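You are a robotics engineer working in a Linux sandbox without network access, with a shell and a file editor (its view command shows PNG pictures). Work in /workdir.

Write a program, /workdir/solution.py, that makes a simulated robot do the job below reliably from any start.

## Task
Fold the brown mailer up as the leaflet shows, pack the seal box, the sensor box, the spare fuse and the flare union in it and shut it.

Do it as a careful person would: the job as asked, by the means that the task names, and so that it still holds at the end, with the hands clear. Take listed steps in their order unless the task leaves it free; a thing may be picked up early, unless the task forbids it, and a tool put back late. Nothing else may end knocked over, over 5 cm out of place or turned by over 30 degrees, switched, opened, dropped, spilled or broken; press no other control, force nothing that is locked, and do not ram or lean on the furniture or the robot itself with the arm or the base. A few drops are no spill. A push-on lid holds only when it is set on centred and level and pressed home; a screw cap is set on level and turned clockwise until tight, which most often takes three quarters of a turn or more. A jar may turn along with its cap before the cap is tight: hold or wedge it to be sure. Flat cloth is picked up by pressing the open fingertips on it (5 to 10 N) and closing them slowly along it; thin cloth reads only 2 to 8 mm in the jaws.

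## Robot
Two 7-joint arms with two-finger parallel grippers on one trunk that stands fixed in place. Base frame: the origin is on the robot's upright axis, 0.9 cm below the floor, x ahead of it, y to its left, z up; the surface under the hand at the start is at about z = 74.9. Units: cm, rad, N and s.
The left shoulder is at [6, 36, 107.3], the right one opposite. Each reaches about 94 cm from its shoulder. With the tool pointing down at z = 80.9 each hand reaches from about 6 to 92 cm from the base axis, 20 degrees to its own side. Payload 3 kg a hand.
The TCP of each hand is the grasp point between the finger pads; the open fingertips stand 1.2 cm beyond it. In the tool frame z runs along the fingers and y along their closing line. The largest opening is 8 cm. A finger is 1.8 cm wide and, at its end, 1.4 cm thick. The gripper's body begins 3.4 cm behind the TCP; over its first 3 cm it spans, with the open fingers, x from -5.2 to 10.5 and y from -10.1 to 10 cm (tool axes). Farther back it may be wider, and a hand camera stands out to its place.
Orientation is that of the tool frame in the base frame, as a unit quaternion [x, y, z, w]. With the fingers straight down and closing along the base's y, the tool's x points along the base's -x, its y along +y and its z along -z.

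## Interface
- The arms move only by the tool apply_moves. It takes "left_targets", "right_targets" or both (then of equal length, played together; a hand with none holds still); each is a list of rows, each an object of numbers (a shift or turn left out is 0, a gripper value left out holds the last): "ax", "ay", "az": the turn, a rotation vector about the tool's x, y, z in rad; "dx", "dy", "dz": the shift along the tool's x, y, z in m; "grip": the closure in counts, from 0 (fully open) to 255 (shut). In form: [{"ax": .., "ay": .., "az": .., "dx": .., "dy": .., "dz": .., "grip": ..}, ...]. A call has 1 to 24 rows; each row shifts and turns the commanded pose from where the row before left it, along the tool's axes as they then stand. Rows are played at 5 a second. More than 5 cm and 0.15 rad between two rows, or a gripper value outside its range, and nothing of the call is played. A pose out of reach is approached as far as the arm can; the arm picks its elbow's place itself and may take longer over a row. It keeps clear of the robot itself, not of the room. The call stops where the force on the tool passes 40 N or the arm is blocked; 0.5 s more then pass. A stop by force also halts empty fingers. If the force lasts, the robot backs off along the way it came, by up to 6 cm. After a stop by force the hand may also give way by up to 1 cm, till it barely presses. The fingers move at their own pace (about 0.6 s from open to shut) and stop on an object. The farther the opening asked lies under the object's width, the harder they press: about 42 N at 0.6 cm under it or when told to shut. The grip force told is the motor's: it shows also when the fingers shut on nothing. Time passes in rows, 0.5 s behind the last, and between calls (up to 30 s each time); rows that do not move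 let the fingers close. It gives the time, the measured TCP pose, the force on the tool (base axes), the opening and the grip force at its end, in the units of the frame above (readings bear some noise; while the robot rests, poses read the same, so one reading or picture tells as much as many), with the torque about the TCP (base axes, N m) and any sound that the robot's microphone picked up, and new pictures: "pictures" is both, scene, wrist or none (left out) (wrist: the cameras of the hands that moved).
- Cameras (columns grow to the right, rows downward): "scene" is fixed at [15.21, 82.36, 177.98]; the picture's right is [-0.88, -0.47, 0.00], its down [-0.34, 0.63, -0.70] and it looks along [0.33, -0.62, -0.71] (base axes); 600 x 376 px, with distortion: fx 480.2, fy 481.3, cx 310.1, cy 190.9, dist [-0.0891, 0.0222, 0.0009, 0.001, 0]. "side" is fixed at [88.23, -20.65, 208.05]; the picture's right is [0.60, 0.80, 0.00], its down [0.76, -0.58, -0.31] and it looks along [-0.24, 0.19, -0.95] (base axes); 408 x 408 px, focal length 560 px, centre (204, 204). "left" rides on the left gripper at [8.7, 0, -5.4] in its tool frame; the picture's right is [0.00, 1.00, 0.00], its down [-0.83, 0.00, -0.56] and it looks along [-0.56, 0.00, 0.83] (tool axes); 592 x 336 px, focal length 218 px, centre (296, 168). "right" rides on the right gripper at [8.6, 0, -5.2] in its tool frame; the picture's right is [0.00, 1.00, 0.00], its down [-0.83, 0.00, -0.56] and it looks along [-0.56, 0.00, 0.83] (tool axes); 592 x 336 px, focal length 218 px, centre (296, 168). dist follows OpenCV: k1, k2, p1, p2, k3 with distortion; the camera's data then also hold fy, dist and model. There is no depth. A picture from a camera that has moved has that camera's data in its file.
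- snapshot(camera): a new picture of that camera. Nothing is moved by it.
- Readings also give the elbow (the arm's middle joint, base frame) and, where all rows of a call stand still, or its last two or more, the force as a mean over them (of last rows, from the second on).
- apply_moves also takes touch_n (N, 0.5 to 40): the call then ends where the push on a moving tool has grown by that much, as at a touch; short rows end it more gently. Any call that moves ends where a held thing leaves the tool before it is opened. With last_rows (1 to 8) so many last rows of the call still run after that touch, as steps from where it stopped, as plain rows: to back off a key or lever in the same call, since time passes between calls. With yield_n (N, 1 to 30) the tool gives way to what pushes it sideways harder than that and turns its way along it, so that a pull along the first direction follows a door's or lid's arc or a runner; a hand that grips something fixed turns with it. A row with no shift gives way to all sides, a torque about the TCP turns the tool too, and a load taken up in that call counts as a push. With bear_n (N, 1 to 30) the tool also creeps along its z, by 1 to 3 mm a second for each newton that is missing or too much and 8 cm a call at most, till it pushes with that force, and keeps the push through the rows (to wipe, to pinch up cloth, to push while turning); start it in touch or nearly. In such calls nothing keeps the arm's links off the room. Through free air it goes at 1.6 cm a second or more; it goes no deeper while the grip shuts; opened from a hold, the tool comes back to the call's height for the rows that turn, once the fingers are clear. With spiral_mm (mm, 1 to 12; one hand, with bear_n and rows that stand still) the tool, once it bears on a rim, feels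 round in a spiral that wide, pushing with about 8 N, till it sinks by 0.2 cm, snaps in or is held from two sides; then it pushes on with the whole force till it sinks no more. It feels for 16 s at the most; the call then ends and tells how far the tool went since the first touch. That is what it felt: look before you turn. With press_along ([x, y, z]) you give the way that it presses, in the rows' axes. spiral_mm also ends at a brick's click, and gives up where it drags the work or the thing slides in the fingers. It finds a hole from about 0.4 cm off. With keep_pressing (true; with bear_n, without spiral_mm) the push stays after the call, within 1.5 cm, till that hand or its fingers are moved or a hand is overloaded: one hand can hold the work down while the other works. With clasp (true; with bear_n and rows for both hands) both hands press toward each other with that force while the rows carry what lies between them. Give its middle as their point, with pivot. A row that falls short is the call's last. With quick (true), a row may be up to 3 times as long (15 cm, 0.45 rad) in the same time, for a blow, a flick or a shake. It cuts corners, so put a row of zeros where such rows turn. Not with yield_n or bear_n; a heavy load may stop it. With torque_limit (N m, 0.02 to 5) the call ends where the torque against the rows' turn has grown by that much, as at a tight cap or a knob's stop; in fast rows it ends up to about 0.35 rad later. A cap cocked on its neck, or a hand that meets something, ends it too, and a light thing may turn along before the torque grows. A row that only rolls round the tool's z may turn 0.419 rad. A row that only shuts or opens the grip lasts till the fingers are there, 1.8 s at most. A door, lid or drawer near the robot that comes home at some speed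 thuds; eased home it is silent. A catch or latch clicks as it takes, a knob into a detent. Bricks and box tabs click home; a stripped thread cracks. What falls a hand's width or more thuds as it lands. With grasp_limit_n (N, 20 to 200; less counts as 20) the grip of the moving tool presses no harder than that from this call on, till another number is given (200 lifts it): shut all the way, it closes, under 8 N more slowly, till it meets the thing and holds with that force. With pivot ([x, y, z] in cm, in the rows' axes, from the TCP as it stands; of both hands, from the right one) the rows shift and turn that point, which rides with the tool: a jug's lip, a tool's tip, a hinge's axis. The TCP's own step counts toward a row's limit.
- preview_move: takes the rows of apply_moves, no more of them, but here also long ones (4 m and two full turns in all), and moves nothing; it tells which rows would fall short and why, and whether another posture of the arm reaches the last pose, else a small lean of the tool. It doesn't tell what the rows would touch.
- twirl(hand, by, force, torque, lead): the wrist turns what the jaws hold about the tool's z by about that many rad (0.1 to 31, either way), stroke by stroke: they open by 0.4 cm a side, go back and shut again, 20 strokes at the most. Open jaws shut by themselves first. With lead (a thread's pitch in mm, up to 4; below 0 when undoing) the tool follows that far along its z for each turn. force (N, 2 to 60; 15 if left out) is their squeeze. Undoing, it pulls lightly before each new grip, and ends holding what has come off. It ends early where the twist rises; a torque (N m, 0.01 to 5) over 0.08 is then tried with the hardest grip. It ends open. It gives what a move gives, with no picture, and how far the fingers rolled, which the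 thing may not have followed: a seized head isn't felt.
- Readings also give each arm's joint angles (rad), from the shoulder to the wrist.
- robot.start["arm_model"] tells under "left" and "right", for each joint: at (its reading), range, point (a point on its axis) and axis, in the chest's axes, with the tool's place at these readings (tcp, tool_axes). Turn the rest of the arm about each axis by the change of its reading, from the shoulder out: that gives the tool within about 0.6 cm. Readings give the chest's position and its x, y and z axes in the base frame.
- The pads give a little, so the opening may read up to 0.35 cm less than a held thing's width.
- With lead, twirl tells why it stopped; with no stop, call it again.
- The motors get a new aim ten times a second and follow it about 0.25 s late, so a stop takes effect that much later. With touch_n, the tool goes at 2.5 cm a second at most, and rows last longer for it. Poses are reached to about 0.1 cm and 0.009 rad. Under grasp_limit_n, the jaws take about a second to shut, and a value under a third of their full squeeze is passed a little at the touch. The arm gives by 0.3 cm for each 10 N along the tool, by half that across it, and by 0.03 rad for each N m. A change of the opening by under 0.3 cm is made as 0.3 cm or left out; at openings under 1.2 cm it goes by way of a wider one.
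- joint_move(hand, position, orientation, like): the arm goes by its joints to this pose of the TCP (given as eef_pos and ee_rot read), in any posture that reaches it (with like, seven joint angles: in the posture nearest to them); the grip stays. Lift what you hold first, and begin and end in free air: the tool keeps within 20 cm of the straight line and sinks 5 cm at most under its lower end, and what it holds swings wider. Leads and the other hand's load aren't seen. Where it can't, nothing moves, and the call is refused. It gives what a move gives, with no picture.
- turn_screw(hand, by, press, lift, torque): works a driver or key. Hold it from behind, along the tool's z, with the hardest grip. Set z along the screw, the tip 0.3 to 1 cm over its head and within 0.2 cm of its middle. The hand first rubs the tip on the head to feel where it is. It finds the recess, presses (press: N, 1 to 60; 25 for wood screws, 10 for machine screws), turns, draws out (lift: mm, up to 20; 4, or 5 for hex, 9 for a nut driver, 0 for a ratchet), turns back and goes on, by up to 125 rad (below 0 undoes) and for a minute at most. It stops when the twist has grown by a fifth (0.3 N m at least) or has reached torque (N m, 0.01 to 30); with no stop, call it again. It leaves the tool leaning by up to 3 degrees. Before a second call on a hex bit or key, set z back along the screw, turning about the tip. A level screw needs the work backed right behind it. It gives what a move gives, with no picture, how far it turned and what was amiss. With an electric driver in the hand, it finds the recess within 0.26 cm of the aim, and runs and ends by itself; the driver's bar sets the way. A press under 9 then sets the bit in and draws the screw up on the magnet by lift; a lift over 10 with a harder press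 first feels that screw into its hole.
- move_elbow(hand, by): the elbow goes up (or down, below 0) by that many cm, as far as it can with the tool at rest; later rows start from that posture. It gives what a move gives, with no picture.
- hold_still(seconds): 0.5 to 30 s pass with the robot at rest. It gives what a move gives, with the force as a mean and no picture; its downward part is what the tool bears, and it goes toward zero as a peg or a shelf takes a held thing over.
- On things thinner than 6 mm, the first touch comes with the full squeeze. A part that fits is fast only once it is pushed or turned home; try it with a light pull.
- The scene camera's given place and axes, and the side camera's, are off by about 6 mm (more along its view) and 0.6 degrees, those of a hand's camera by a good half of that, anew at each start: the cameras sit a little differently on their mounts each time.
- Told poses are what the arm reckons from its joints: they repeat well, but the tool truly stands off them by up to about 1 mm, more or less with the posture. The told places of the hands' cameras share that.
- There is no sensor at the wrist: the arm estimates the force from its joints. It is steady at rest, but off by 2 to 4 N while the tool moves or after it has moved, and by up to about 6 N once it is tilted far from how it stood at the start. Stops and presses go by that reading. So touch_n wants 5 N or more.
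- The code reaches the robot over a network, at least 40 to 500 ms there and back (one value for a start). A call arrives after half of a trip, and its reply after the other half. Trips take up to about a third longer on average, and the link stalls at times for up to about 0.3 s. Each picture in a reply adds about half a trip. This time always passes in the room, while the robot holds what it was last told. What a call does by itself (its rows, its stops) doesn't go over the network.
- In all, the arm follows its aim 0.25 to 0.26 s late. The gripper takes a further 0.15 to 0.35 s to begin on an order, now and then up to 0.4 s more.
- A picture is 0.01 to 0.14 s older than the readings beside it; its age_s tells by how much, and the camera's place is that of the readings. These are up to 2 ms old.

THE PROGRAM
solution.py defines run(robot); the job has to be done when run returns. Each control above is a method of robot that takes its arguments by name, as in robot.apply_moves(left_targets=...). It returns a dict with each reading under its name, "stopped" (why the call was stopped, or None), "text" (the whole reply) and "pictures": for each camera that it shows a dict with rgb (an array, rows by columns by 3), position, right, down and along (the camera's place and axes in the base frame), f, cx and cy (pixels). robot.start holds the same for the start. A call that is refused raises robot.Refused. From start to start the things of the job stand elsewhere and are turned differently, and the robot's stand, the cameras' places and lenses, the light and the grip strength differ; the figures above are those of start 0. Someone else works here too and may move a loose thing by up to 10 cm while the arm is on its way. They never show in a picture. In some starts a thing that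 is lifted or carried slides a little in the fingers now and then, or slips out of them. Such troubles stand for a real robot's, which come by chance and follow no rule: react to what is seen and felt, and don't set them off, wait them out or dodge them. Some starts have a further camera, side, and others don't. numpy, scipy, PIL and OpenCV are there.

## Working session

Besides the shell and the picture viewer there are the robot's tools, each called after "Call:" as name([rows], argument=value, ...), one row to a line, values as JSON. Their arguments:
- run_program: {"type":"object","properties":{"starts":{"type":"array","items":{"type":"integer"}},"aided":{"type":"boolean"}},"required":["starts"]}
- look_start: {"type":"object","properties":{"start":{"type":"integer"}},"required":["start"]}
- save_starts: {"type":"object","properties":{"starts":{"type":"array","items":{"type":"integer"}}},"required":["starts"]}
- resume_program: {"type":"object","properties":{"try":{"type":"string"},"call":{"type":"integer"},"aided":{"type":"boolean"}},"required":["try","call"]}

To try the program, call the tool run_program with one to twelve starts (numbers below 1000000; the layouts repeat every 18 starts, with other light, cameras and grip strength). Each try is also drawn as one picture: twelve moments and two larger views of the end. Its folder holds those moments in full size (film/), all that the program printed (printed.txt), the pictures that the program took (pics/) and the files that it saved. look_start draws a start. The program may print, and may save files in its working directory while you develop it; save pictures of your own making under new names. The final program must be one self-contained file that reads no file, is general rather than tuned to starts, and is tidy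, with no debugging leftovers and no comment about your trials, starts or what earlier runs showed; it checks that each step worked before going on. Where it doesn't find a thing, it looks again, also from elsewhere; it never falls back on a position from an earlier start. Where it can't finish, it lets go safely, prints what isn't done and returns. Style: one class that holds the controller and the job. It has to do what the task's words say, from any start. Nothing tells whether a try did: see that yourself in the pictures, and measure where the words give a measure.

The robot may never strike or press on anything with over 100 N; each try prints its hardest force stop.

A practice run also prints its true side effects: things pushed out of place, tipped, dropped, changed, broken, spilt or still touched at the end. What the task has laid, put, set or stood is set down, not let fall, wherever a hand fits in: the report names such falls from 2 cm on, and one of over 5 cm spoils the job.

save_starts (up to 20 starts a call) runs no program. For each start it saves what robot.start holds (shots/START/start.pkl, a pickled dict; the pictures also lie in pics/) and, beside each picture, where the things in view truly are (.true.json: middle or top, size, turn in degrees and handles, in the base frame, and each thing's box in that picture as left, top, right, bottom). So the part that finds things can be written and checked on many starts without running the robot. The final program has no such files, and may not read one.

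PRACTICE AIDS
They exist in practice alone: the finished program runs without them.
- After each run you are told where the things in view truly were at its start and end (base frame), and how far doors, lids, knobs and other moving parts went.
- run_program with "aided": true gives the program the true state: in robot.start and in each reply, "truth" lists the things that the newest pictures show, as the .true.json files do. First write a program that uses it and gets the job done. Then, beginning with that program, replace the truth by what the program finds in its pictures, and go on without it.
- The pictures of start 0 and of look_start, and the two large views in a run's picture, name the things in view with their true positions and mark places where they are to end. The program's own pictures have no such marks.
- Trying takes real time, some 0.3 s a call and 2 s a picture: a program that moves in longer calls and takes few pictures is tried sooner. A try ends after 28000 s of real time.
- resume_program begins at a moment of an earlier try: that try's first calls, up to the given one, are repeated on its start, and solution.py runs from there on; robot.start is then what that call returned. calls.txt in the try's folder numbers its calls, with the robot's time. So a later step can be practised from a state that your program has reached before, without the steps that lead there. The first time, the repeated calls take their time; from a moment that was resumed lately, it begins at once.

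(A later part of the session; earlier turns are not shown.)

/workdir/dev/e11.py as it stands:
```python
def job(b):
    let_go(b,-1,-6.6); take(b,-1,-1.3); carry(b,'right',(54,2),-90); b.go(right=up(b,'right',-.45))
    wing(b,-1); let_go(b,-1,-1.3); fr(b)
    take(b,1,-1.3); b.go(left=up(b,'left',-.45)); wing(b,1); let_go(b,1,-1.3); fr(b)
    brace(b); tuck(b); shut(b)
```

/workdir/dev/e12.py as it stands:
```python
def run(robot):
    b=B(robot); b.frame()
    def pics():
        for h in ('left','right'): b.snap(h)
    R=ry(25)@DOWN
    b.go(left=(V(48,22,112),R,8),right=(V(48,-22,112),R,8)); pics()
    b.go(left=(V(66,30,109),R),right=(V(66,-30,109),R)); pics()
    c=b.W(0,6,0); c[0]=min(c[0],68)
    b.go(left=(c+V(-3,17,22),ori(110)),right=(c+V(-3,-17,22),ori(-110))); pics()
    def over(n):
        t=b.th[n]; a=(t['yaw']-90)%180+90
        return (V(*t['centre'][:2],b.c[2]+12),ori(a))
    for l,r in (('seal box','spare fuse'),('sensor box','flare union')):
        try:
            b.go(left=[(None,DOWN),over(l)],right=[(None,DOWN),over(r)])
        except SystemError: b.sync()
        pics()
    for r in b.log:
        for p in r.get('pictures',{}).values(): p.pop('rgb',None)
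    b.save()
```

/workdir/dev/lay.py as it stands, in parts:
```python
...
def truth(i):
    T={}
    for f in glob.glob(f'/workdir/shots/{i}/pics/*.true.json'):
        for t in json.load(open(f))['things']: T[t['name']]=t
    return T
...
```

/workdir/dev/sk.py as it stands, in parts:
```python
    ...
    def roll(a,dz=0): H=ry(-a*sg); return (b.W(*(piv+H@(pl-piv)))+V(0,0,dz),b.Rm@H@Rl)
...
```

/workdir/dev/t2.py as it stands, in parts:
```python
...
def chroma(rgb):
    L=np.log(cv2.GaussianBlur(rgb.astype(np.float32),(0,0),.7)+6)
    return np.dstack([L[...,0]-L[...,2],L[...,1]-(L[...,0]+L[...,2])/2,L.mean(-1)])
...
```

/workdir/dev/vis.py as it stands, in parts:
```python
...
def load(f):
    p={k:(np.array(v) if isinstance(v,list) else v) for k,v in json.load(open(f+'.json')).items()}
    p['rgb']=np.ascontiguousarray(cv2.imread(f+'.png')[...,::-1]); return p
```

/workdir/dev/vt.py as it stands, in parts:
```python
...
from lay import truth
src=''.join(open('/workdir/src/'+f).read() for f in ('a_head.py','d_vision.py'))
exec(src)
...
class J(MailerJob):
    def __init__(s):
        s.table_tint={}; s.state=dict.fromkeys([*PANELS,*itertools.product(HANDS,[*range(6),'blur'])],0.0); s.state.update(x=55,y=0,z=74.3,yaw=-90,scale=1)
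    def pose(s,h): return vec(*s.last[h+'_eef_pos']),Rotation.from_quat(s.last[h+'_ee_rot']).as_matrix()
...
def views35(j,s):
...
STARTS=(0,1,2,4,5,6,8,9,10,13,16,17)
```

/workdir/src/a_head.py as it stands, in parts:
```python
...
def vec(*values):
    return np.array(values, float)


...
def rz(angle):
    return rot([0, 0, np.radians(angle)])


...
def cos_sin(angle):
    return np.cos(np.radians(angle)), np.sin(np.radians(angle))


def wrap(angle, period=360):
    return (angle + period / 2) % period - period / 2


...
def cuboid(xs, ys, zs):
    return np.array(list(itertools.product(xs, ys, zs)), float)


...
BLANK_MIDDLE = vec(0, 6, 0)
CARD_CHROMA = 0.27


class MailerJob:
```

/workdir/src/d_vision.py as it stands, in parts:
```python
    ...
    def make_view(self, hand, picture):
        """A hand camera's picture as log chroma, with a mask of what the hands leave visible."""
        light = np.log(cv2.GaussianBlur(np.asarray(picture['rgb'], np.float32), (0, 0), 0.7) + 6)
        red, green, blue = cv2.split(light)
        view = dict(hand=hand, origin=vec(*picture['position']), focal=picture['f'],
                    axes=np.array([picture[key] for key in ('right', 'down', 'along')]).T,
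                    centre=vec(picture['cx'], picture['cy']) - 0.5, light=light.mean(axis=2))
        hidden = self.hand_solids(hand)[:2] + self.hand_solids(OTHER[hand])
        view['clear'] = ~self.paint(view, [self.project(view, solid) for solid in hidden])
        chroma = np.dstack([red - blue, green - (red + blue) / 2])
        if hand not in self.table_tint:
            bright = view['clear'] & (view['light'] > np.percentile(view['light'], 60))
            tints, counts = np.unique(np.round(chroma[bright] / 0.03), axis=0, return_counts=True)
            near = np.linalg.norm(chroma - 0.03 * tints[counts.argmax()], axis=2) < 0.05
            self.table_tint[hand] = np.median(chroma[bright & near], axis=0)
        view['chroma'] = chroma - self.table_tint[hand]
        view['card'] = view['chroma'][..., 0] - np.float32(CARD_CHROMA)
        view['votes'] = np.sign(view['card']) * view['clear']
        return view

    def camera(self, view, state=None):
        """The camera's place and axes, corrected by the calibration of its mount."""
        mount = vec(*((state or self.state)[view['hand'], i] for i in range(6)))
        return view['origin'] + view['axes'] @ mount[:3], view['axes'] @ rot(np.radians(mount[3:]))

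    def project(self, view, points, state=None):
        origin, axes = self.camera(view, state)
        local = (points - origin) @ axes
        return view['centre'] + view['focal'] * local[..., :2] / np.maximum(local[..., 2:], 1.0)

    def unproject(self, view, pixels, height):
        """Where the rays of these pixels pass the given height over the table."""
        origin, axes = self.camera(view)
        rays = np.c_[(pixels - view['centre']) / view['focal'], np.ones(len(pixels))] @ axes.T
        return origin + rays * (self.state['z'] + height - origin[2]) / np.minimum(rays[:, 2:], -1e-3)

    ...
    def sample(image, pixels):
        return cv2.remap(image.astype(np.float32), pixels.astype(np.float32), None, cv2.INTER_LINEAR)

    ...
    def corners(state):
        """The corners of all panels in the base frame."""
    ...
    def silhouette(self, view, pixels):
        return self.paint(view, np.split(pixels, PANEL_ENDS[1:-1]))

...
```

View /workdir/v/a.png

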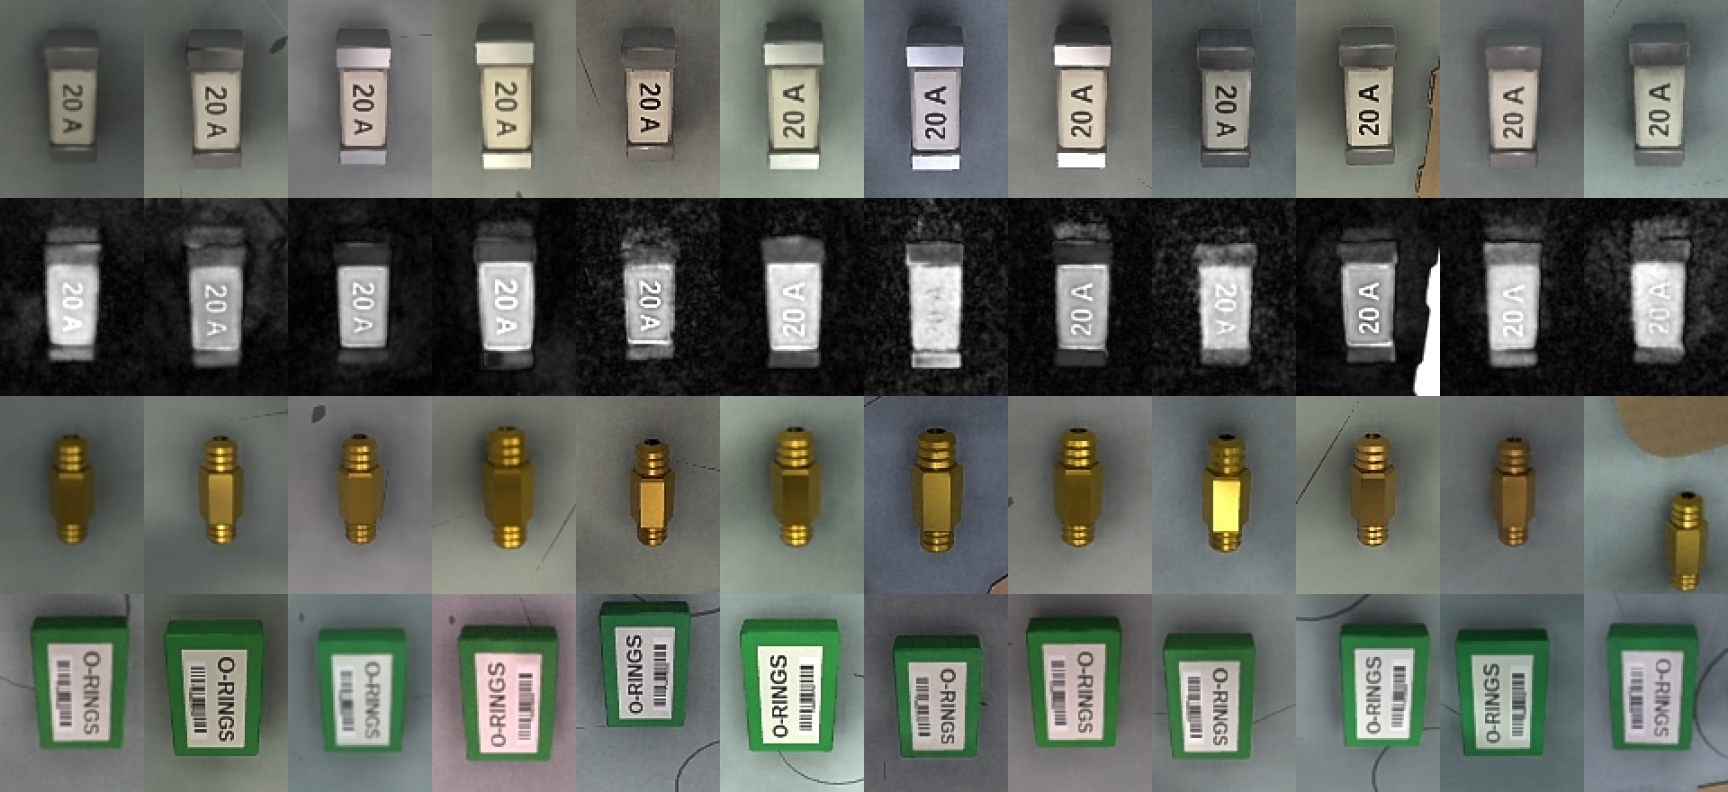

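```bash
cd /workdir/src; python - <<'E'
s=open('a_head.py').read()
s=s.replace("CARD_CHROMA = 0.27\n","""CARD_CHROMA = 0.27

# Typical length, width and height of each part, and its range of (warm, green) log chroma
# against the table.  They are packed in this order.
PARTS = {
    'seal box': dict(size=(6.0, 4.0, 1.8), tint=((-0.5, 0.25), (0.45, 3))),
    'sensor box': dict(size=(7.1, 3.6, 1.8), tint=((-4, -0.5), (-0.35, 0.25))),
    'flare union': dict(size=(5.4, 1.9, 1.8), tint=((0.6, 0.15), (4, 1))),
    'spare fuse': dict(size=(5.4, 2.3, 2.4), tint=((0.055, -0.08), (0.27, 0.08)))}
""")
open('a_head.py','w').write(s)
E
cat > e_scene.py <<'E'

    # ---------------------------------------------------------------- table and parts

    @staticmethod
    def bare_table(view):
        plain = view['clear'] & (np.linalg.norm(cv2.blur(view['chroma'], (3, 3)), axis=2) < 0.065)
        return plain & (view['light'] > np.percentile(view['light'], 70) - 0.45)

    def map_table(self, views):
        """Map the table top and its front edge; gives the middle of the card that lies on it."""
        xs, ys = np.arange(15, 110, 0.5), np.arange(-90, 90, 0.5)
        grid = np.stack(np.meshgrid(xs, ys, self.state['z'], indexing='ij'), axis=-1)[:, :, 0]
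        seen = bare = card = 0
        for view in views:
            pixels = self.project(view, grid)
            seen = seen + self.sample(view['clear'], pixels)
            bare = bare + self.sample(self.bare_table(view), pixels)
            card = card + self.sample(view['votes'] > 0, pixels)
        bare, card = self.largest_patch(bare > 0.45 * seen), self.largest_patch(card > 0.6 * seen)
        if bare.sum() < 4000 or card.sum() < 2000:
            return None
        front = grid[bare.argmax(axis=0), np.arange(len(ys))][bare.any(axis=0)]
        lines = [np.polyfit(pair[:, 1], pair[:, 0], 1) for pair in np.stack([front[:-80], front[80:]], 1)]
        near = max((abs(np.polyval(line, front[:, 1]) - front[:, 0]) < 0.8 for line in lines), key=np.sum)
        slope, ahead = np.polyfit(front[near, 1], front[near, 0], 1)
        self.table_yaw = -90 - np.degrees(np.arctan(slope))
        self.table_origin = vec(ahead - 0.25, 0, 0)
        top = cv2.convexHull(grid[bare][:, :2].astype(np.float32))
        self.table_outline = top
        return grid[card].mean(axis=0)

    @staticmethod
    def largest_patch(mask):
        mask = cv2.morphologyEx(mask.astype(np.uint8), cv2.MORPH_OPEN, np.ones((5, 5), np.uint8))
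        _, labels, stats, _ = cv2.connectedComponentsWithStats(mask)
        areas = stats[:, cv2.CC_STAT_AREA] * (np.arange(len(stats)) > 0)
        return (areas > 0.4 * areas.max())[labels]

    def on_table(self, point):
        """A point as (along the front edge to the right, in from it, over the top)."""
        return (point - self.table_origin - vec(0, 0, self.state['z'])) @ rz(self.table_yaw)

    def from_table(self, along, inward, height=0.0):
        return self.table_origin + rz(self.table_yaw) @ vec(along, inward, self.state['z'] + height)

    def table_margin(self, point):
        return cv2.pointPolygonTest(self.table_outline, (point[0], point[1]), True)

    def fit_part(self, view, hull, size):
        """The cuboid lying on the table whose silhouette fits this outline, and its misfit."""
        rays = np.array(cos_sin(np.arange(0, 360, 15)))
        extent = (hull @ rays).max(axis=0) + 0.3
        flat = self.unproject(view, hull, size[2] / 2)
        (x, y), _, yaw = cv2.minAreaRect(flat[:, :2].astype(np.float32))
        pixel = np.linalg.norm(flat.mean(axis=0) - view['origin']) / view['focal']
        block = cuboid((-0.5, 0.5), (-0.5, 0.5), (0, 1))

        def misses(guess):
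            solid = block * (*guess[3:], size[2]) @ rz(guess[2]).T + (*guess[:2], self.state['z'])
            return np.r_[((self.project(view, solid) @ rays).max(axis=0) - extent) * pixel,
                         0.5 * (guess[3:] - size[:2])]

        fit = min((least_squares(misses, [x, y, yaw + turn, *size[:2]], method='lm', max_nfev=80)
                   for turn in (0, 90)), key=lambda result: result.cost)
        return dict(at=vec(*fit.x[:2], self.state['z']), yaw=fit.x[2], length=fit.x[3], width=fit.x[4],
                    doubt=np.sqrt(fit.cost) + 0.5 * abs(fit.x[3:] - size[:2]).sum() + 4 * pixel)

    def spot_part(self, name, views):
        """The most plausible whole sighting of a part in these views, or None."""
        sightings = []
        for view in views:
            low, high = PARTS[name]['tint']
            mask = cv2.inRange(view['chroma'], low, high)
            if name == 'spare fuse':
                mask = cv2.morphologyEx(mask, cv2.MORPH_OPEN, np.ones((5, 5), np.uint8))
            ground = self.bare_table(view) | (view['votes'] > 0)
            for contour in cv2.findContours(mask, cv2.RETR_LIST, cv2.CHAIN_APPROX_SIMPLE)[0]:
                hull = cv2.convexHull(contour)[:, 0].astype(np.float32)
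                if cv2.contourArea(contour, oriented=True) > -25:
                    continue
                flat = self.unproject(view, hull, 1.0)
                if (not 5 < cv2.contourArea(flat[:, :2].astype(np.float32)) < 70
                        or self.table_margin(flat.mean(axis=0)) < 0
                        or self.on_table(flat.mean(axis=0))[1] > 50):
                    continue
                rim = np.linspace(hull, np.roll(hull, 1, axis=0), 4, endpoint=False)
                outward = rim - hull.mean(axis=0)
                ring = rim + 6 * outward / np.linalg.norm(outward, axis=2, keepdims=True)
                if self.sample(view['clear'], ring).min() < 0.5 or self.sample(ground, ring).mean() < 0.45:
                    continue
                sightings.append(self.fit_part(view, hull, PARTS[name]['size']))
        return min((s for s in sightings if s['doubt'] < 3.5), key=lambda s: s['doubt'], default=None)
E
cd ../dev; sed -i "s/('a_head.py','d_vision.py')/('a_head.py','d_vision.py','e_scene.py')/" vt.py; cat > t5.py <<'E'
from vt import *
ST=pickle.load(open('../v/st.pkl','rb')); ims=[]
for s in STARTS:
    j=J(); j.state=ST[s]; vs=views35(j,s); T=truth(s)
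    for r in pickle.load(open(f'../runs/035_start{s}/log.pkl','rb')):
        for t in r.get('truth') or []: T[t['name']]=t
    t0=time.time(); c=j.map_table(vs[:4]); o=j.on_table(np.c_[j.table_outline[:,0],np.zeros(len(j.table_outline))]); 
    print(s,'mid',(c-[j.state[k] for k in 'xyz'])@rz(j.state['yaw']),'edge',j.table_origin[0].round(1),j.table_yaw.round(1),o.min(0)[:2],o.max(0)[:2],'blank',j.on_table(c)[:2],round(time.time()-t0,1))
    for n in PARTS:
        out=[]
        for v in vs[:10]:
            r=j.spot_part(n,[v])
            out.append('   -   ' if r is None else f"{np.linalg.norm(r['at'][:2]-T[n]['centre'][:2]):.1f}/{abs(wrap(r['yaw']-T[n]['yaw'],180)):.0f}/{r['doubt']:.1f}")
        print('   ',n[:4],j.on_table(vec(*T[n]['centre']))[:2].round(),*out)
E
python t5.py
```

```text
0 mid [-0.04  5.67 -0.  ] edge 30.9 -97.0 [-63.47  -0.14] [66.08 73.38] blank [ 2.12 18.86] 0.0
    seal [-21.  26.] 0.1/3/1.6    -    0.0/2/1.3 0.1/0/2.1 0.1/1/1.0 0.4/22/3.4 0.1/1/0.7    -    0.2/0/0.9    -   
    sens [-33.  22.] 0.1/2/2.0    -    0.1/0/1.7    -       -       -       -       -    0.1/0/1.2    -   
    flar [19. 32.] 0.1/4/3.2 0.1/4/2.4    -    0.1/0/2.1    -    0.1/2/2.1    -       -       -    0.1/0/1.5
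    spar [31. 38.] 53.3/89/2.4    -       -    0.0/4/1.8    -    0.3/4/2.8    -    0.3/0/1.0    -    1.1/6/2.9
1 mid [23.04  7.22 -0.  ] edge 34.2 -90.0 [-65.99  -0.21] [63.03 73.75] blank [23.69 22.31] 0.0
    seal [-42.  16.] 0.2/2/1.3    -    0.1/0/1.2    -       -       -    0.1/1/0.4    -       -       -   
    sens [-24.  12.] 0.1/0/1.3 0.1/1/1.7 0.1/0/1.3    -       -       -       -       -    0.2/1/0.6    -   
    flar [26. 29.]    -    0.1/3/2.7    -    0.1/1/2.4    -    0.1/2/1.8    -       -       -    0.2/1/1.8
    spar [20.  6.] 0.5/7/3.1 0.1/0/2.3    -       -       -       -       -    0.6/1/1.5    -       -   
2 mid [-25.18  -4.09  -0.  ] edge 36.2 -88.9 [-71.11  -0.07] [58.23 70.74] blank [14.17 20.52] 0.0
    seal [-39.  12.] 0.2/3/2.8    -    0.1/1/1.8    -       -       -    0.2/0/1.1    -       -       -   
    sens [-49.  31.]    -       -    0.1/0/1.5    -       -    0.6/4/2.9    -       -    0.1/0/0.7    -   
    flar [23.  6.]    -    0.4/2/2.8    -    0.1/2/2.2    -       -       -       -       -    0.2/0/1.6
    spar [22. 28.] 0.2/2/3.3 0.4/1/3.0 0.2/6/3.2 0.3/6/2.3 0.7/4/2.9    -       -    0.5/1/2.3    -       -   
4 mid [0.13 5.52 0.  ] edge 39.9 -101.1 [-61.72  -0.14] [67.39 73.38] blank [ 0.06 24.4 ] 0.0
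    seal [-24.   7.] 0.1/1/1.2 0.2/1/1.9 0.1/1/1.1    -       -       -    0.1/1/0.5    -       -       -   
    sens [-37.  26.]    -       -    0.1/1/1.6    -       -    0.4/9/3.4    -       -    0.1/0/0.8    -   
    flar [28. 20.] 0.1/6/3.5 0.1/3/2.0    -    0.0/3/1.9    -       -       -       -       -    0.1/3/1.4
    spar [35.  7.]    -    0.3/3/2.0    -       -       -       -       -    0.3/4/1.3    -    0.6/4/1.9
5 mid [0.04 5.64 0.  ] edge 49.1 -99.1 [-60.88  -0.35] [68.67 64.31] blank [ 6.98 19.46] 0.0
    seal [-21.  28.] 0.2/0/2.3    -       -    0.0/0/2.3 0.1/1/1.4 0.1/1/2.6 0.1/0/1.0    -       -       -   
    sens [-18.   8.] 0.2/1/1.3 0.1/0/1.8 0.1/0/1.1 0.1/1/1.7    -       -       -       -    0.1/1/0.5    -   
    flar [32. 27.]    -       -       -    0.1/1/2.3    -    0.1/2/1.7    -    0.1/3/2.1    -    0.1/0/1.6
    spar [33. 11.]    -       -       -    0.1/2/2.0    -       -       -    0.6/0/1.4    -       -   
6 mid [-0.07  5.7   0.  ] edge 40.3 -87.0 [-79.28  -0.06] [50.35 68.11] blank [-19.78  27.98] 0.0
    seal [-51.  20.]    -       -    0.0/1/1.3    -       -       -    0.1/0/0.5    -       -       -   
    sens [-36.   9.] 0.0/1/1.1    -    0.1/0/1.1    -    0.1/1/0.9    -       -       -    0.1/0/0.6    -   
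    flar [16. 36.]    -    0.2/5/2.8 0.2/7/3.2    -       -       -       -       -       -       -   
    spar [ 6. 14.] 0.4/2/2.5 0.4/7/3.0    -    0.4/7/2.7    -       -       -    0.3/0/2.3    -       -   
8 mid [-0.07  5.75 -0.  ] edge 42.1 -103.7 [-55.55  -0.12] [73.82 72.79] blank [13.   27.54] 0.0
    seal [-23.   9.] 0.0/1/1.8 0.2/0/2.3 0.1/0/1.7 0.2/1/2.4    -       -    0.1/1/1.1    -       -       -   
    sens [-12.  40.]    -       -       -       -    0.0/0/1.7 0.1/0/2.3    -       -    0.0/1/1.2    -   
    flar [32. 28.]    -       -       -    0.1/2/1.7    -    0.1/0/1.3    -    0.1/1/1.7    -    0.1/0/1.3
    spar [40. 33.]    -       -       -    0.1/2/2.0 0.5/7/2.9    -       -    0.5/3/0.8    -       -   
9 mid [-18.04 -20.25   0.  ] edge 40.6 -96.0 [-74.29  -0.11] [55.15 71.28] blank [10.96 19.18] 0.0
    seal [-50.  20.]    -       -    0.1/0/1.5    -       -    0.1/4/2.3 0.1/1/0.7    -       -       -   
    sens [-38.  40.] 0.1/2/2.2    -    0.1/2/1.7    -    0.2/2/1.4 0.1/1/2.1    -       -    0.2/0/0.9    -   
    flar [12.  9.] 0.2/4/2.5 0.0/1/2.0 0.3/4/3.2 0.1/1/2.2    -       -       -       -       -    0.2/0/1.4
    spar [28.  9.]    -    0.1/3/2.3    -    0.1/5/2.3    -       -       -    0.4/0/2.2    -       -   
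10 mid [ 1.67 33.17 -0.  ] edge 39.0 -99.8 [-69.97  -0.13] [59.64 73.78] blank [19.84 21.38] 0.0
    seal [-31.  35.]    -       -    0.1/0/1.9 0.1/2/2.5 0.1/0/1.5    -    0.2/0/1.0    -    0.2/0/1.1    -   
    sens [-39.  25.]    -    0.2/1/2.0 0.2/1/1.1    -       -    0.9/12/2.8 0.2/0/0.7    -    0.3/0/0.7    -   
    flar [31. 23.]    -    0.0/1/2.2    -    0.0/0/1.7    -       -       -       -       -    0.0/1/1.4
    spar [15. 10.] 0.5/6/2.6 0.2/1/1.9 0.4/4/3.2 0.4/2/2.1    -       -       -    0.4/0/2.0    -       -   
13 mid [-0.02  5.8   0.  ] edge 36.6 -84.9 [-72.13  -0.06] [57.46 70.22] blank [-12.49  17.89] 0.0
    seal [-34.  24.]    -    0.1/0/2.6 0.1/1/1.4    -    0.2/0/1.2 0.2/0/2.2 0.2/0/0.9    -       -       -   
    sens [-39.   6.] 0.1/1/1.3    -       -       -       -       -    0.1/1/0.6    -    0.0/0/0.6    -   
    flar [15. 25.]    -    0.2/8/3.0 0.0/4/3.2 0.1/3/2.7    -    0.1/6/2.2    -       -       -       -   
    spar [11.  7.] 0.3/3/2.4    -    0.3/0/2.8    -       -    0.1/0/1.8    -    0.3/1/2.1    -       -   
16 mid [-0.02  5.52  0.  ] edge 39.4 -78.6 [-83.78  -0.2 ] [44.12 65.74] blank [-10.74  24.21] 0.0
    seal [-36.  14.] 0.2/2/1.5    -    0.1/0/1.5    -       -       -    0.0/0/0.7    -    0.0/0/0.8    -   
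    sens [-48.  12.] 0.1/2/2.0    -       -       -       -       -       -       -    0.1/0/1.0    -   
    flar [16. 27.]    -       -       -       -       -    0.1/0/2.3    -    0.1/4/2.1    -       -   
    spar [17. 37.]    -    0.2/0/3.0 1.0/3/2.9    -       -    0.2/0/2.6    -    0.3/1/0.7    -    0.3/0/1.9
17 mid [-0.08  5.69 -0.  ] edge 42.3 -80.5 [-81.68  -0.15] [48.11 66.66] blank [-13.93  22.68] 0.0
    seal [-38.  19.] 0.1/1/2.1    -    0.1/1/1.8    -       -       -    0.1/0/1.0    -       -       -   
    sens [-38.  27.]    -       -    0.1/0/1.3    -    0.1/0/0.8    -    0.1/0/0.7    -    0.1/0/0.7    -   
    flar [ 5. 38.]    -       -       -       -       -    0.3/4/2.5    -       -       -    0.1/2/1.8
    spar [14. 13.]    -    0.2/5/2.4 0.4/1/2.7 0.1/3/2.4    -       -       -    0.4/2/2.1    -       -   
```

```bash
cd /workdir/dev; cat > t6.py <<'E'
from vt import *
ST=pickle.load(open('../v/st.pkl','rb')); ims=[]
def sc(im,C,col):
    for a,b in C.reshape(-1,2): cv2.circle(im,(int(a*150),int(120-b*200)),0,col,-1)
def blank():
    im=np.zeros((150,290,3),np.uint8)
    for a in (0,.5,1,1.5): im[:,int(a*150)]=60
    for b in (0,.2,.4): im[int(120-b*200)]=60
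    return im
for s in STARTS:
    j=J(); j.state=ST[s]; vs=views35(j,s); T=truth(s)
    for r in pickle.load(open(f'../runs/035_start{s}/log.pkl','rb')):
        for t in r.get('truth') or []: T[t['name']]=t
    v=vs[9]; u=j.project(v,vec(*T['flare union']['centre'])).astype(int); sl=np.s_[u[1]-40:u[1]+40,u[0]-25:u[0]+25]
    C=v['chroma'][sl]; im=blank(); sc(im,C,(255,255,0)); print(s,'drift',np.median(C[:,:5],(0,1)),j.bare_table(v)[sl].mean().round(2),(np.median(v['light'][sl][:,:8])-np.percentile(v['light'],70)).round(2))
    v=vs[5]; m=cv2.erode(j.silhouette(v,j.project(v,j.corners(j.state))).view(np.uint8),None,iterations=2)>0
    sc(im,v['chroma'][m&v['clear']][::5],(255,60,60)); ims.append(im)
for f in ('021_start3/pics/052_left','032_start3/pics/189_right','032_start3/pics/258_left','032_start3/pics/219_left','034_start3/pics/357_right','034_start3/pics/391_right'):
    j=J(); S=pickle.load(open('../shots/3/start.pkl','rb')); j.last=S; h=f.split('_')[-1]; j.make_view(h,S['pictures'][h]); v=j.make_view(h,load('../runs/'+f)); im=blank(); sc(im,v['chroma'][::2,::2],(255,60,60)); ims.append(im)
grid(ims,6)
E
python t6.py
```

```text
0 drift [-0.02  0.  ] 0.62 -0.13
1 drift [-0.01  0.01] 0.6 -0.3
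2 drift [0.01 0.01] 0.49 -0.31
4 drift [-0.  0.] 0.35 -0.38
5 drift [-0.01  0.  ] 0.59 -0.21
6 drift [-0.01  0.  ] 0.25 -0.45
8 drift [-0.01  0.  ] 0.49 -0.22
9 drift [0. 0.] 0.44 -0.31
10 drift [-0.01 -0.  ] 0.52 -0.2
13 drift [-0.    0.01] 0.48 -0.34
16 drift [0.01 0.01] 0.55 -0.3
17 drift [-0.01  0.  ] 0.42 -0.39
```

View /workdir/v/a.png

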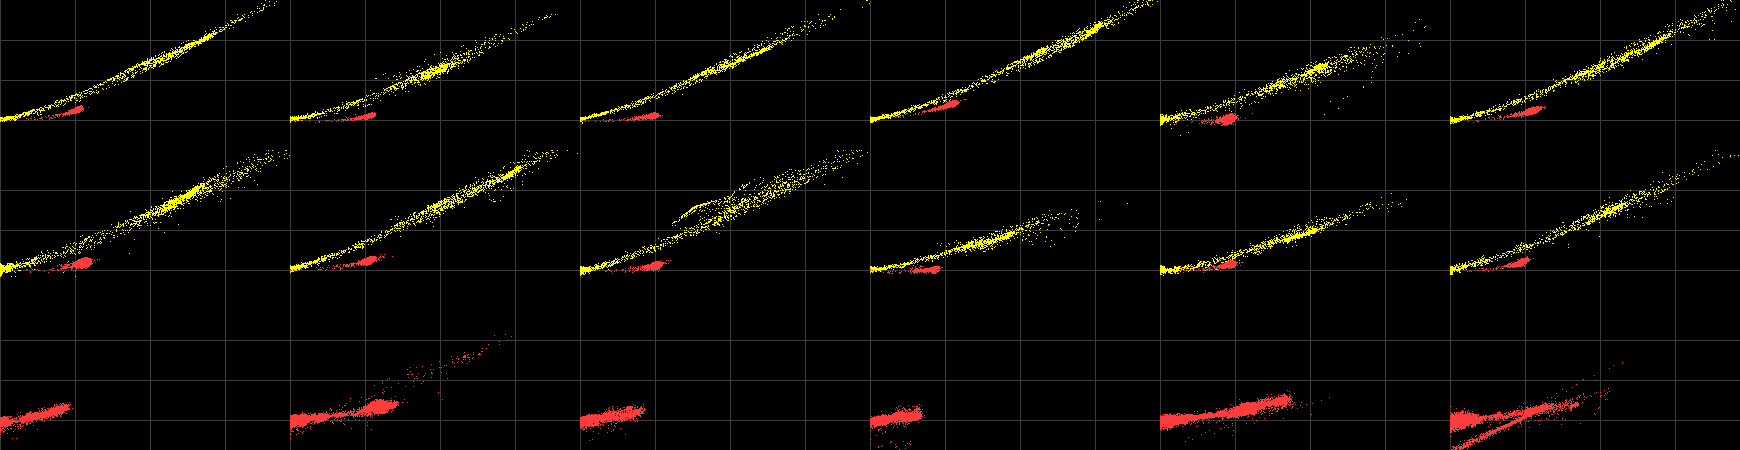

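```bash
cd /workdir/src; python - <<'E'
s=open('a_head.py').read()
s=s.replace("tint=((0.6, 0.15), (4, 1))","tint=((0.45, 0.075), (4, 1))").replace("size=(5.4, 2.3, 2.4), tint=((0.055, -0.08), (0.27, 0.08))","size=(4.8, 2.2, 2.4), tint=((0.07, -0.08), (0.27, 0.08))").replace("size=(5.4, 1.9, 1.8)","size=(5.0, 1.6, 1.8)")
open('a_head.py','w').write(s)
s=open('d_vision.py').read()
a=s.index("        if hand not in self.table_tint"); b=s.index("        view['card'] =")
s=s[:a]+"""        if hand not in self.tints:
            self.tints[hand] = self.learn_tints(
                chroma[view['clear'] & (view['light'] > np.percentile(view['light'], 85) - 0.45)])
        table, card = self.tints[hand]
        chroma -= table
        chroma[..., 1] -= np.maximum(chroma[..., 0], 0) * card[1] / card[0]
        view['chroma'] = chroma
"""+s[b:]
s=s.replace("""    def camera(self""","""    @staticmethod
    def learn_tints(chroma):
        \"\"\"The chroma of the table, and of the card against it, among a view's bright pixels.\"\"\"
        greys = np.round(chroma[chroma[:, 0] < 0.25] / 0.03)
        tints, counts = np.unique(greys, axis=0, return_counts=True)
        table = np.median(chroma[np.linalg.norm(chroma - 0.03 * tints[counts.argmax()], axis=1) < 0.05], axis=0)
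        browns = (chroma - table)[abs(chroma[:, 0] - table[0] - 0.52) < 0.17]
        return table, np.median(np.vstack([browns, (0.5, 0.04)]), axis=0)

    def camera(self""")
s=s.replace("view['card'] = view['chroma'][..., 0] - np.float32(CARD_CHROMA)","view['card'] = chroma[..., 0] - CARD_CHROMA")
open('d_vision.py','w').write(s)
s=open('e_scene.py').read()
a=s.index("    @staticmethod\n    def bare_table"); b=s.index("    def on_table")
s=s[:a]+'''    def map_table(self, views):
        """Find the table top and its front edge; gives the middle of the card on it, or None."""
        grid = np.stack(np.meshgrid(np.arange(15, 110, 0.5), np.arange(-90, 90, 0.5), self.state['z'],
                                    indexing='ij'), axis=-1)[:, :, 0]
        seen = bare = card = 0
        for view in views:
            pixels = self.project(view, grid)
            plain = np.linalg.norm(cv2.blur(view['chroma'], (3, 3)), axis=2) < 0.065
            bright = view['light'] > np.percentile(view['light'], 75) - 0.45
            seen += self.sample(view['clear'], pixels)
            bare += self.sample(view['clear'] & plain & bright, pixels)
            card += self.sample(view['votes'] > 0, pixels)
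        bare = self.large_patches(bare > 0.45 * seen)
        front = grid[bare.argmax(axis=0), np.arange(grid.shape[1])][bare.any(axis=0)]
        if len(front) < 120:
            return None
        lines = [np.polyfit(pair[:, 1], pair[:, 0], 1) for pair in np.stack([front[:-80], front[80:]], 1)]
        near = max((abs(np.polyval(line, front[:, 1]) - front[:, 0]) < 0.8 for line in lines), key=np.sum)
        slope, ahead = np.polyfit(front[near, 1], front[near, 0], 1)
        self.table_yaw = -90 - np.degrees(np.arctan(slope))
        self.table_origin = vec(ahead - 0.25, 0, 0)
        self.table_outline = cv2.convexHull(grid[bare][:, :2].astype(np.float32))
        card = self.large_patches((card > 0.6 * seen) & (abs(self.on_table(grid)[..., 1] - 21) < 27))
        return grid[card].mean(axis=0) if card.sum() > 2000 else None

    @staticmethod
    def large_patches(mask):
        mask = cv2.morphologyEx(mask.astype(np.uint8), cv2.MORPH_OPEN, np.ones((5, 5), np.uint8))
        _, labels, stats, _ = cv2.connectedComponentsWithStats(mask)
        areas = stats[:, cv2.CC_STAT_AREA] * (np.arange(len(stats)) > 0)
        return (areas > 0.7 * areas.max())[labels]

'''+s[b:]
s=s.replace("""            low, high = PARTS[name]['tint']
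            mask = cv2.inRange(view['chroma'], low, high)
            if name == 'spare fuse':
                mask = cv2.morphologyEx(mask, cv2.MORPH_OPEN, np.ones((5, 5), np.uint8))
            ground = self.bare_table(view) | (view['votes'] > 0)
""","""            mask = cv2.inRange(view['chroma'], *PARTS[name]['tint'])
            if name == 'spare fuse':  # the boxes' white labels have its tint too
                for box in ('seal box', 'sensor box'):
                    mask &= ~self.filled(cv2.inRange(view['chroma'], *PARTS[box]['tint']))
                mask = cv2.morphologyEx(mask, cv2.MORPH_OPEN, np.ones((5, 5), np.uint8))
            ground = (np.linalg.norm(view['chroma'], axis=2) < 0.065) | (view['card'] > 0)
""")
s=s.replace("""    def spot_part""","""    @staticmethod
    def filled(mask):
        mask = cv2.dilate(mask, None, iterations=2)
        for contour in cv2.findContours(mask, cv2.RETR_EXTERNAL, cv2.CHAIN_APPROX_SIMPLE)[0]:
            if cv2.arcLength(contour, True) < 500:
                cv2.fillConvexPoly(mask, cv2.convexHull(contour), 255)
        return mask

    def spot_part""")
open('e_scene.py','w').write(s)
E
cd ../dev; sed -i 's/s.table_tint=/s.tints=/' vt.py; python t5.py | awk '/mid/{print substr($0,1,32); next} /flar|spar/{print}'
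```

```text
0 mid [-0.04  5.67 -0.  ] edge 3
    flar [19. 32.] 0.1/4/2.5 0.1/3/1.9    -    0.1/0/1.7 0.2/7/2.9 0.1/1/1.8    -       -       -    0.1/2/1.1
    spar [31. 37.]    -       -       -    0.1/3/1.6    -    0.3/4/2.5    -    0.3/0/1.7    -    1.1/15/2.8
1 mid [ 0.11  5.28 -0.  ] edge 3
    flar [26. 29.] 0.1/1/3.2 0.0/3/1.9    -    0.1/0/1.7 0.3/2/3.0 0.1/2/1.3    -       -       -    0.2/0/1.3
    spar [20.  6.] 0.5/8/3.2 0.0/0/2.0    -       -       -    0.3/4/2.1    -    0.6/0/1.6    -       -   
2 mid [ 0.04  5.68 -0.  ] edge 3
    flar [23.  6.] 0.3/8/2.8 0.1/0/1.6    -    0.1/3/1.8    -       -       -       -       -    0.2/0/1.1
    spar [22. 28.] 0.1/1/2.9 0.4/7/2.5 0.2/10/3.1 0.2/5/1.9 0.7/0/3.0    -       -    0.4/0/1.8    -       -   
4 mid [0.13 5.52 0.  ] edge 39.9
    flar [28. 20.] 0.1/5/3.0 0.1/1/1.9    -    0.0/1/1.7    -       -       -       -       -    0.1/3/1.0
    spar [35.  7.]    -    0.2/0/1.8    -       -       -       -       -    0.5/2/1.6    -    0.6/4/1.6
5 mid [0.04 5.64 0.  ] edge 49.1
    flar [32. 27.] 0.3/3/3.4    -       -    0.1/1/1.5 0.1/4/2.7 0.1/2/1.1    -    0.1/4/1.5    -    0.1/0/1.1
    spar [33. 11.]    -       -       -    0.1/1/1.6    -       -       -    0.5/2/1.5    -       -   
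6 mid [-0.08  5.69  0.  ] edge 4
    flar [16. 36.]    -    0.1/4/2.2 0.2/7/2.7    -    0.2/7/3.3    -       -       -       -    0.2/2/1.1
    spar [ 6. 14.]    -    0.4/7/2.5    -    0.4/7/2.6    -       -       -    0.3/0/1.8    -       -   
8 mid [-0.    5.43 -0.  ] edge 4
    flar [32. 28.] 0.1/4/3.0    -       -    0.1/2/1.4    -    0.1/0/1.2    -    0.1/1/1.6    -    0.1/0/0.8
    spar [40. 33.]    -       -       -    0.0/1/2.0 0.5/14/2.9    -       -    0.8/1/0.8    -       -   
9 mid [0.1  5.71 0.  ] edge 40.6
    flar [12.  9.] 0.2/4/2.0 0.1/2/1.6 0.3/3/2.5 0.1/0/1.8    -       -       -       -       -    0.2/0/1.0
    spar [28.  9.]    -    0.1/2/2.0    -    0.1/4/2.0    -       -       -    0.4/1/1.8    -       -   
10 mid [ 0.33  5.72 -0.  ] edge 
    flar [31. 23.] 0.2/6/2.7 0.1/1/2.0    -    0.1/0/1.5    -       -       -       -       -    0.0/2/0.9
    spar [15. 10.] 0.5/7/2.5 0.1/2/1.9 0.4/4/3.1 0.5/1/2.4    -    0.4/3/2.0    -    0.4/1/1.6    -       -   
13 mid [-0.02  5.8   0.  ] edge 
    flar [15. 25.]    -    0.1/2/1.9 0.0/3/2.6 0.1/1/1.8 0.1/7/3.2 0.1/3/1.3    -    0.1/3/1.8    -    0.1/1/1.1
    spar [11.  7.] 0.2/2/2.2    -    0.2/0/3.0    -       -    0.1/1/1.3    -    0.3/0/1.6    -       -   
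16 mid [-0.02  5.52  0.  ] edge 
    flar [16. 27.]    -    0.2/4/2.6 0.1/2/3.2 0.2/0/2.7    -    0.1/0/1.8    -    0.1/3/1.6    -    0.2/2/1.4
    spar [17. 37.]    -       -    1.1/3/2.6    -       -    0.2/2/2.2    -    0.3/2/0.7    -    0.2/1/1.6
17 mid [-0.08  5.69 -0.  ] edge 
    flar [ 5. 38.]    -       -       -       -    0.1/7/2.9 0.2/3/1.8    -       -       -    0.1/3/1.2
    spar [14. 13.] 0.3/6/2.4 0.1/4/2.3 0.3/0/2.8 0.2/6/2.1    -       -       -    0.3/1/1.7    -       -   
```

```bash
cd /workdir; for d in runs/034* runs/035*; do echo $d $(stat -c %y $d/printed.txt | cut -c12-19) $(tail -1 $d/calls.txt | cut -c1-60); done; stat -c %y dev/e12.py dev/e11.py dev/lid.py solution.py; ls runs/035_start0; python - <<'E'
import pickle
L=pickle.load(open('/workdir/runs/035_start8/log.pkl','rb'))
print([r['text'] for r in L if 'out of reach' in r.get('text','')][0])
import glob
seen=set()
for f in glob.glob('/workdir/runs/0[0-3]*/log.pkl'):
    if '035' in f: continue
    try: L=pickle.load(open(f,'rb'))
    except Exception: continue
    for r in L:
        for l in r.get('text','').splitlines():
            import re
            k=re.sub(r'[-\d.]+','#',l)[:200].replace('left','H').replace('right','H')
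            if k not in seen and 'picture' not in k and 'brown' not in k: seen.add(k); print(k)
E
```

```text
runs/034_start3 08:53:12 347 596.7 s snapshot
runs/035_start0 08:55:32 15 18.4 s snapshot
runs/035_start1 08:55:58 15 18.3 s snapshot
runs/035_start10 08:55:58 15 19.3 s snapshot
runs/035_start13 08:56:09 15 17.1 s snapshot
runs/035_start16 08:56:00 15 23.8 s snapshot
runs/035_start17 08:55:45 15 21.6 s snapshot
runs/035_start2 08:56:35 15 21.5 s snapshot
runs/035_start4 08:56:27 15 19.1 s snapshot
runs/035_start5 08:56:15 15 17.1 s snapshot
runs/035_start6 08:56:15 15 20.9 s snapshot
runs/035_start8 08:55:54 15 17.4 s snapshot
runs/035_start9 08:55:30 15 20.9 s snapshot
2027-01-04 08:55:12.434310791 +0000
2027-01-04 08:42:43.286876670 +0000
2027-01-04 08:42:43.280494385 +0000
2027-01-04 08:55:12.434906664 +0000
calls.txt
film
film.png
log.pkl
pics
printed.txt
solution.py
time: 17.3
left_eef_pos: [80.11, 3.98, 86.59]
left_ee_rot: [-0.407, 0.913, 0.001, 0.001]
left_wrist_force: [-0.6, -1.3, -0.3]
left_ft_torque: [0.14, 0.0, -0.03]
left_finger_gap: 7.99
left_grip_force: 0.0
left_joint angles: [0.435, 1.306, -0.091, 0.487, 0.086, 1.351, 1.23]
left_elbow: [35.9, 22.9, 107.6]
left hand out of reach, approached as far as the arm can: row 15 (row 15: the arm is stretched; short by 3.9 cm and 0.105 rad)
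right_eef_pos: [61.51, -38.0, 86.56]
right_ee_rot: [0.113, 0.994, 0.001, 0.003]
right_wrist_force: [0.8, -3.3, -0.1]
right_ft_torque: [0.38, 0.06, 0.0]
right_finger_gap: 7.99
right_grip_force: 0.0
right_joint angles: [0.009, 0.339, -0.044, 2.208, 0.026, 0.592, 0.173]
right_elbow: [24.32, -36.2, 134.41]
left joints allow a turn about the tool's z of: [4.887, -0.873]
right joints allow a turn about the tool's z of: [2.618, -4.538]
chest position: [-0.0, 0.0, 107.3]
chest axes: [[1.0, 0.0, 0.0001], [0.0, 1.0, 0.0], [-0.0001, 0.0, 1.0]]
taken
time: #
H_eef_pos: [#, #, #]
H_ee_rot: [#, #, #, #]
H_wrist_force: [#, #, #]
H_mean force: [#, #, #]
H_ft_torque: [#, #, #]
H_finger_gap: #
H_grip_force: #
H_joint angles: [#, #, #, #, #, #, #]
H_elbow: [#, #, #]
H joints allow a turn about the tool's z of: [#, #]
chest position: [#, #, #]
chest axes: [[#, #, #], [#, #, #], [#, #, #]]
stops so far: #, the hardest at # N
stopped in row # (H hand): the force on the tool passed its limit at # N (the readings are from after the stop); the commanded pose is now the measured one
H hand out of reach, approached as far as the arm can: row # (row #: the arm would meet the other arm; short by # cm and # rad)
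stopped in row # (H hand): the held thing H the tool; the commanded pose is now the measured one
H_still pressing with: #
H hand out of reach, approached as far as the arm can: row # (row #: joint #, # at its end (# is at the shoulder); short by # cm and # rad)
H hand out of reach, approached as far as the arm can: row # (row #: joint # at its end (# is at the shoulder); short by # cm and # rad)
heard: click, click
```

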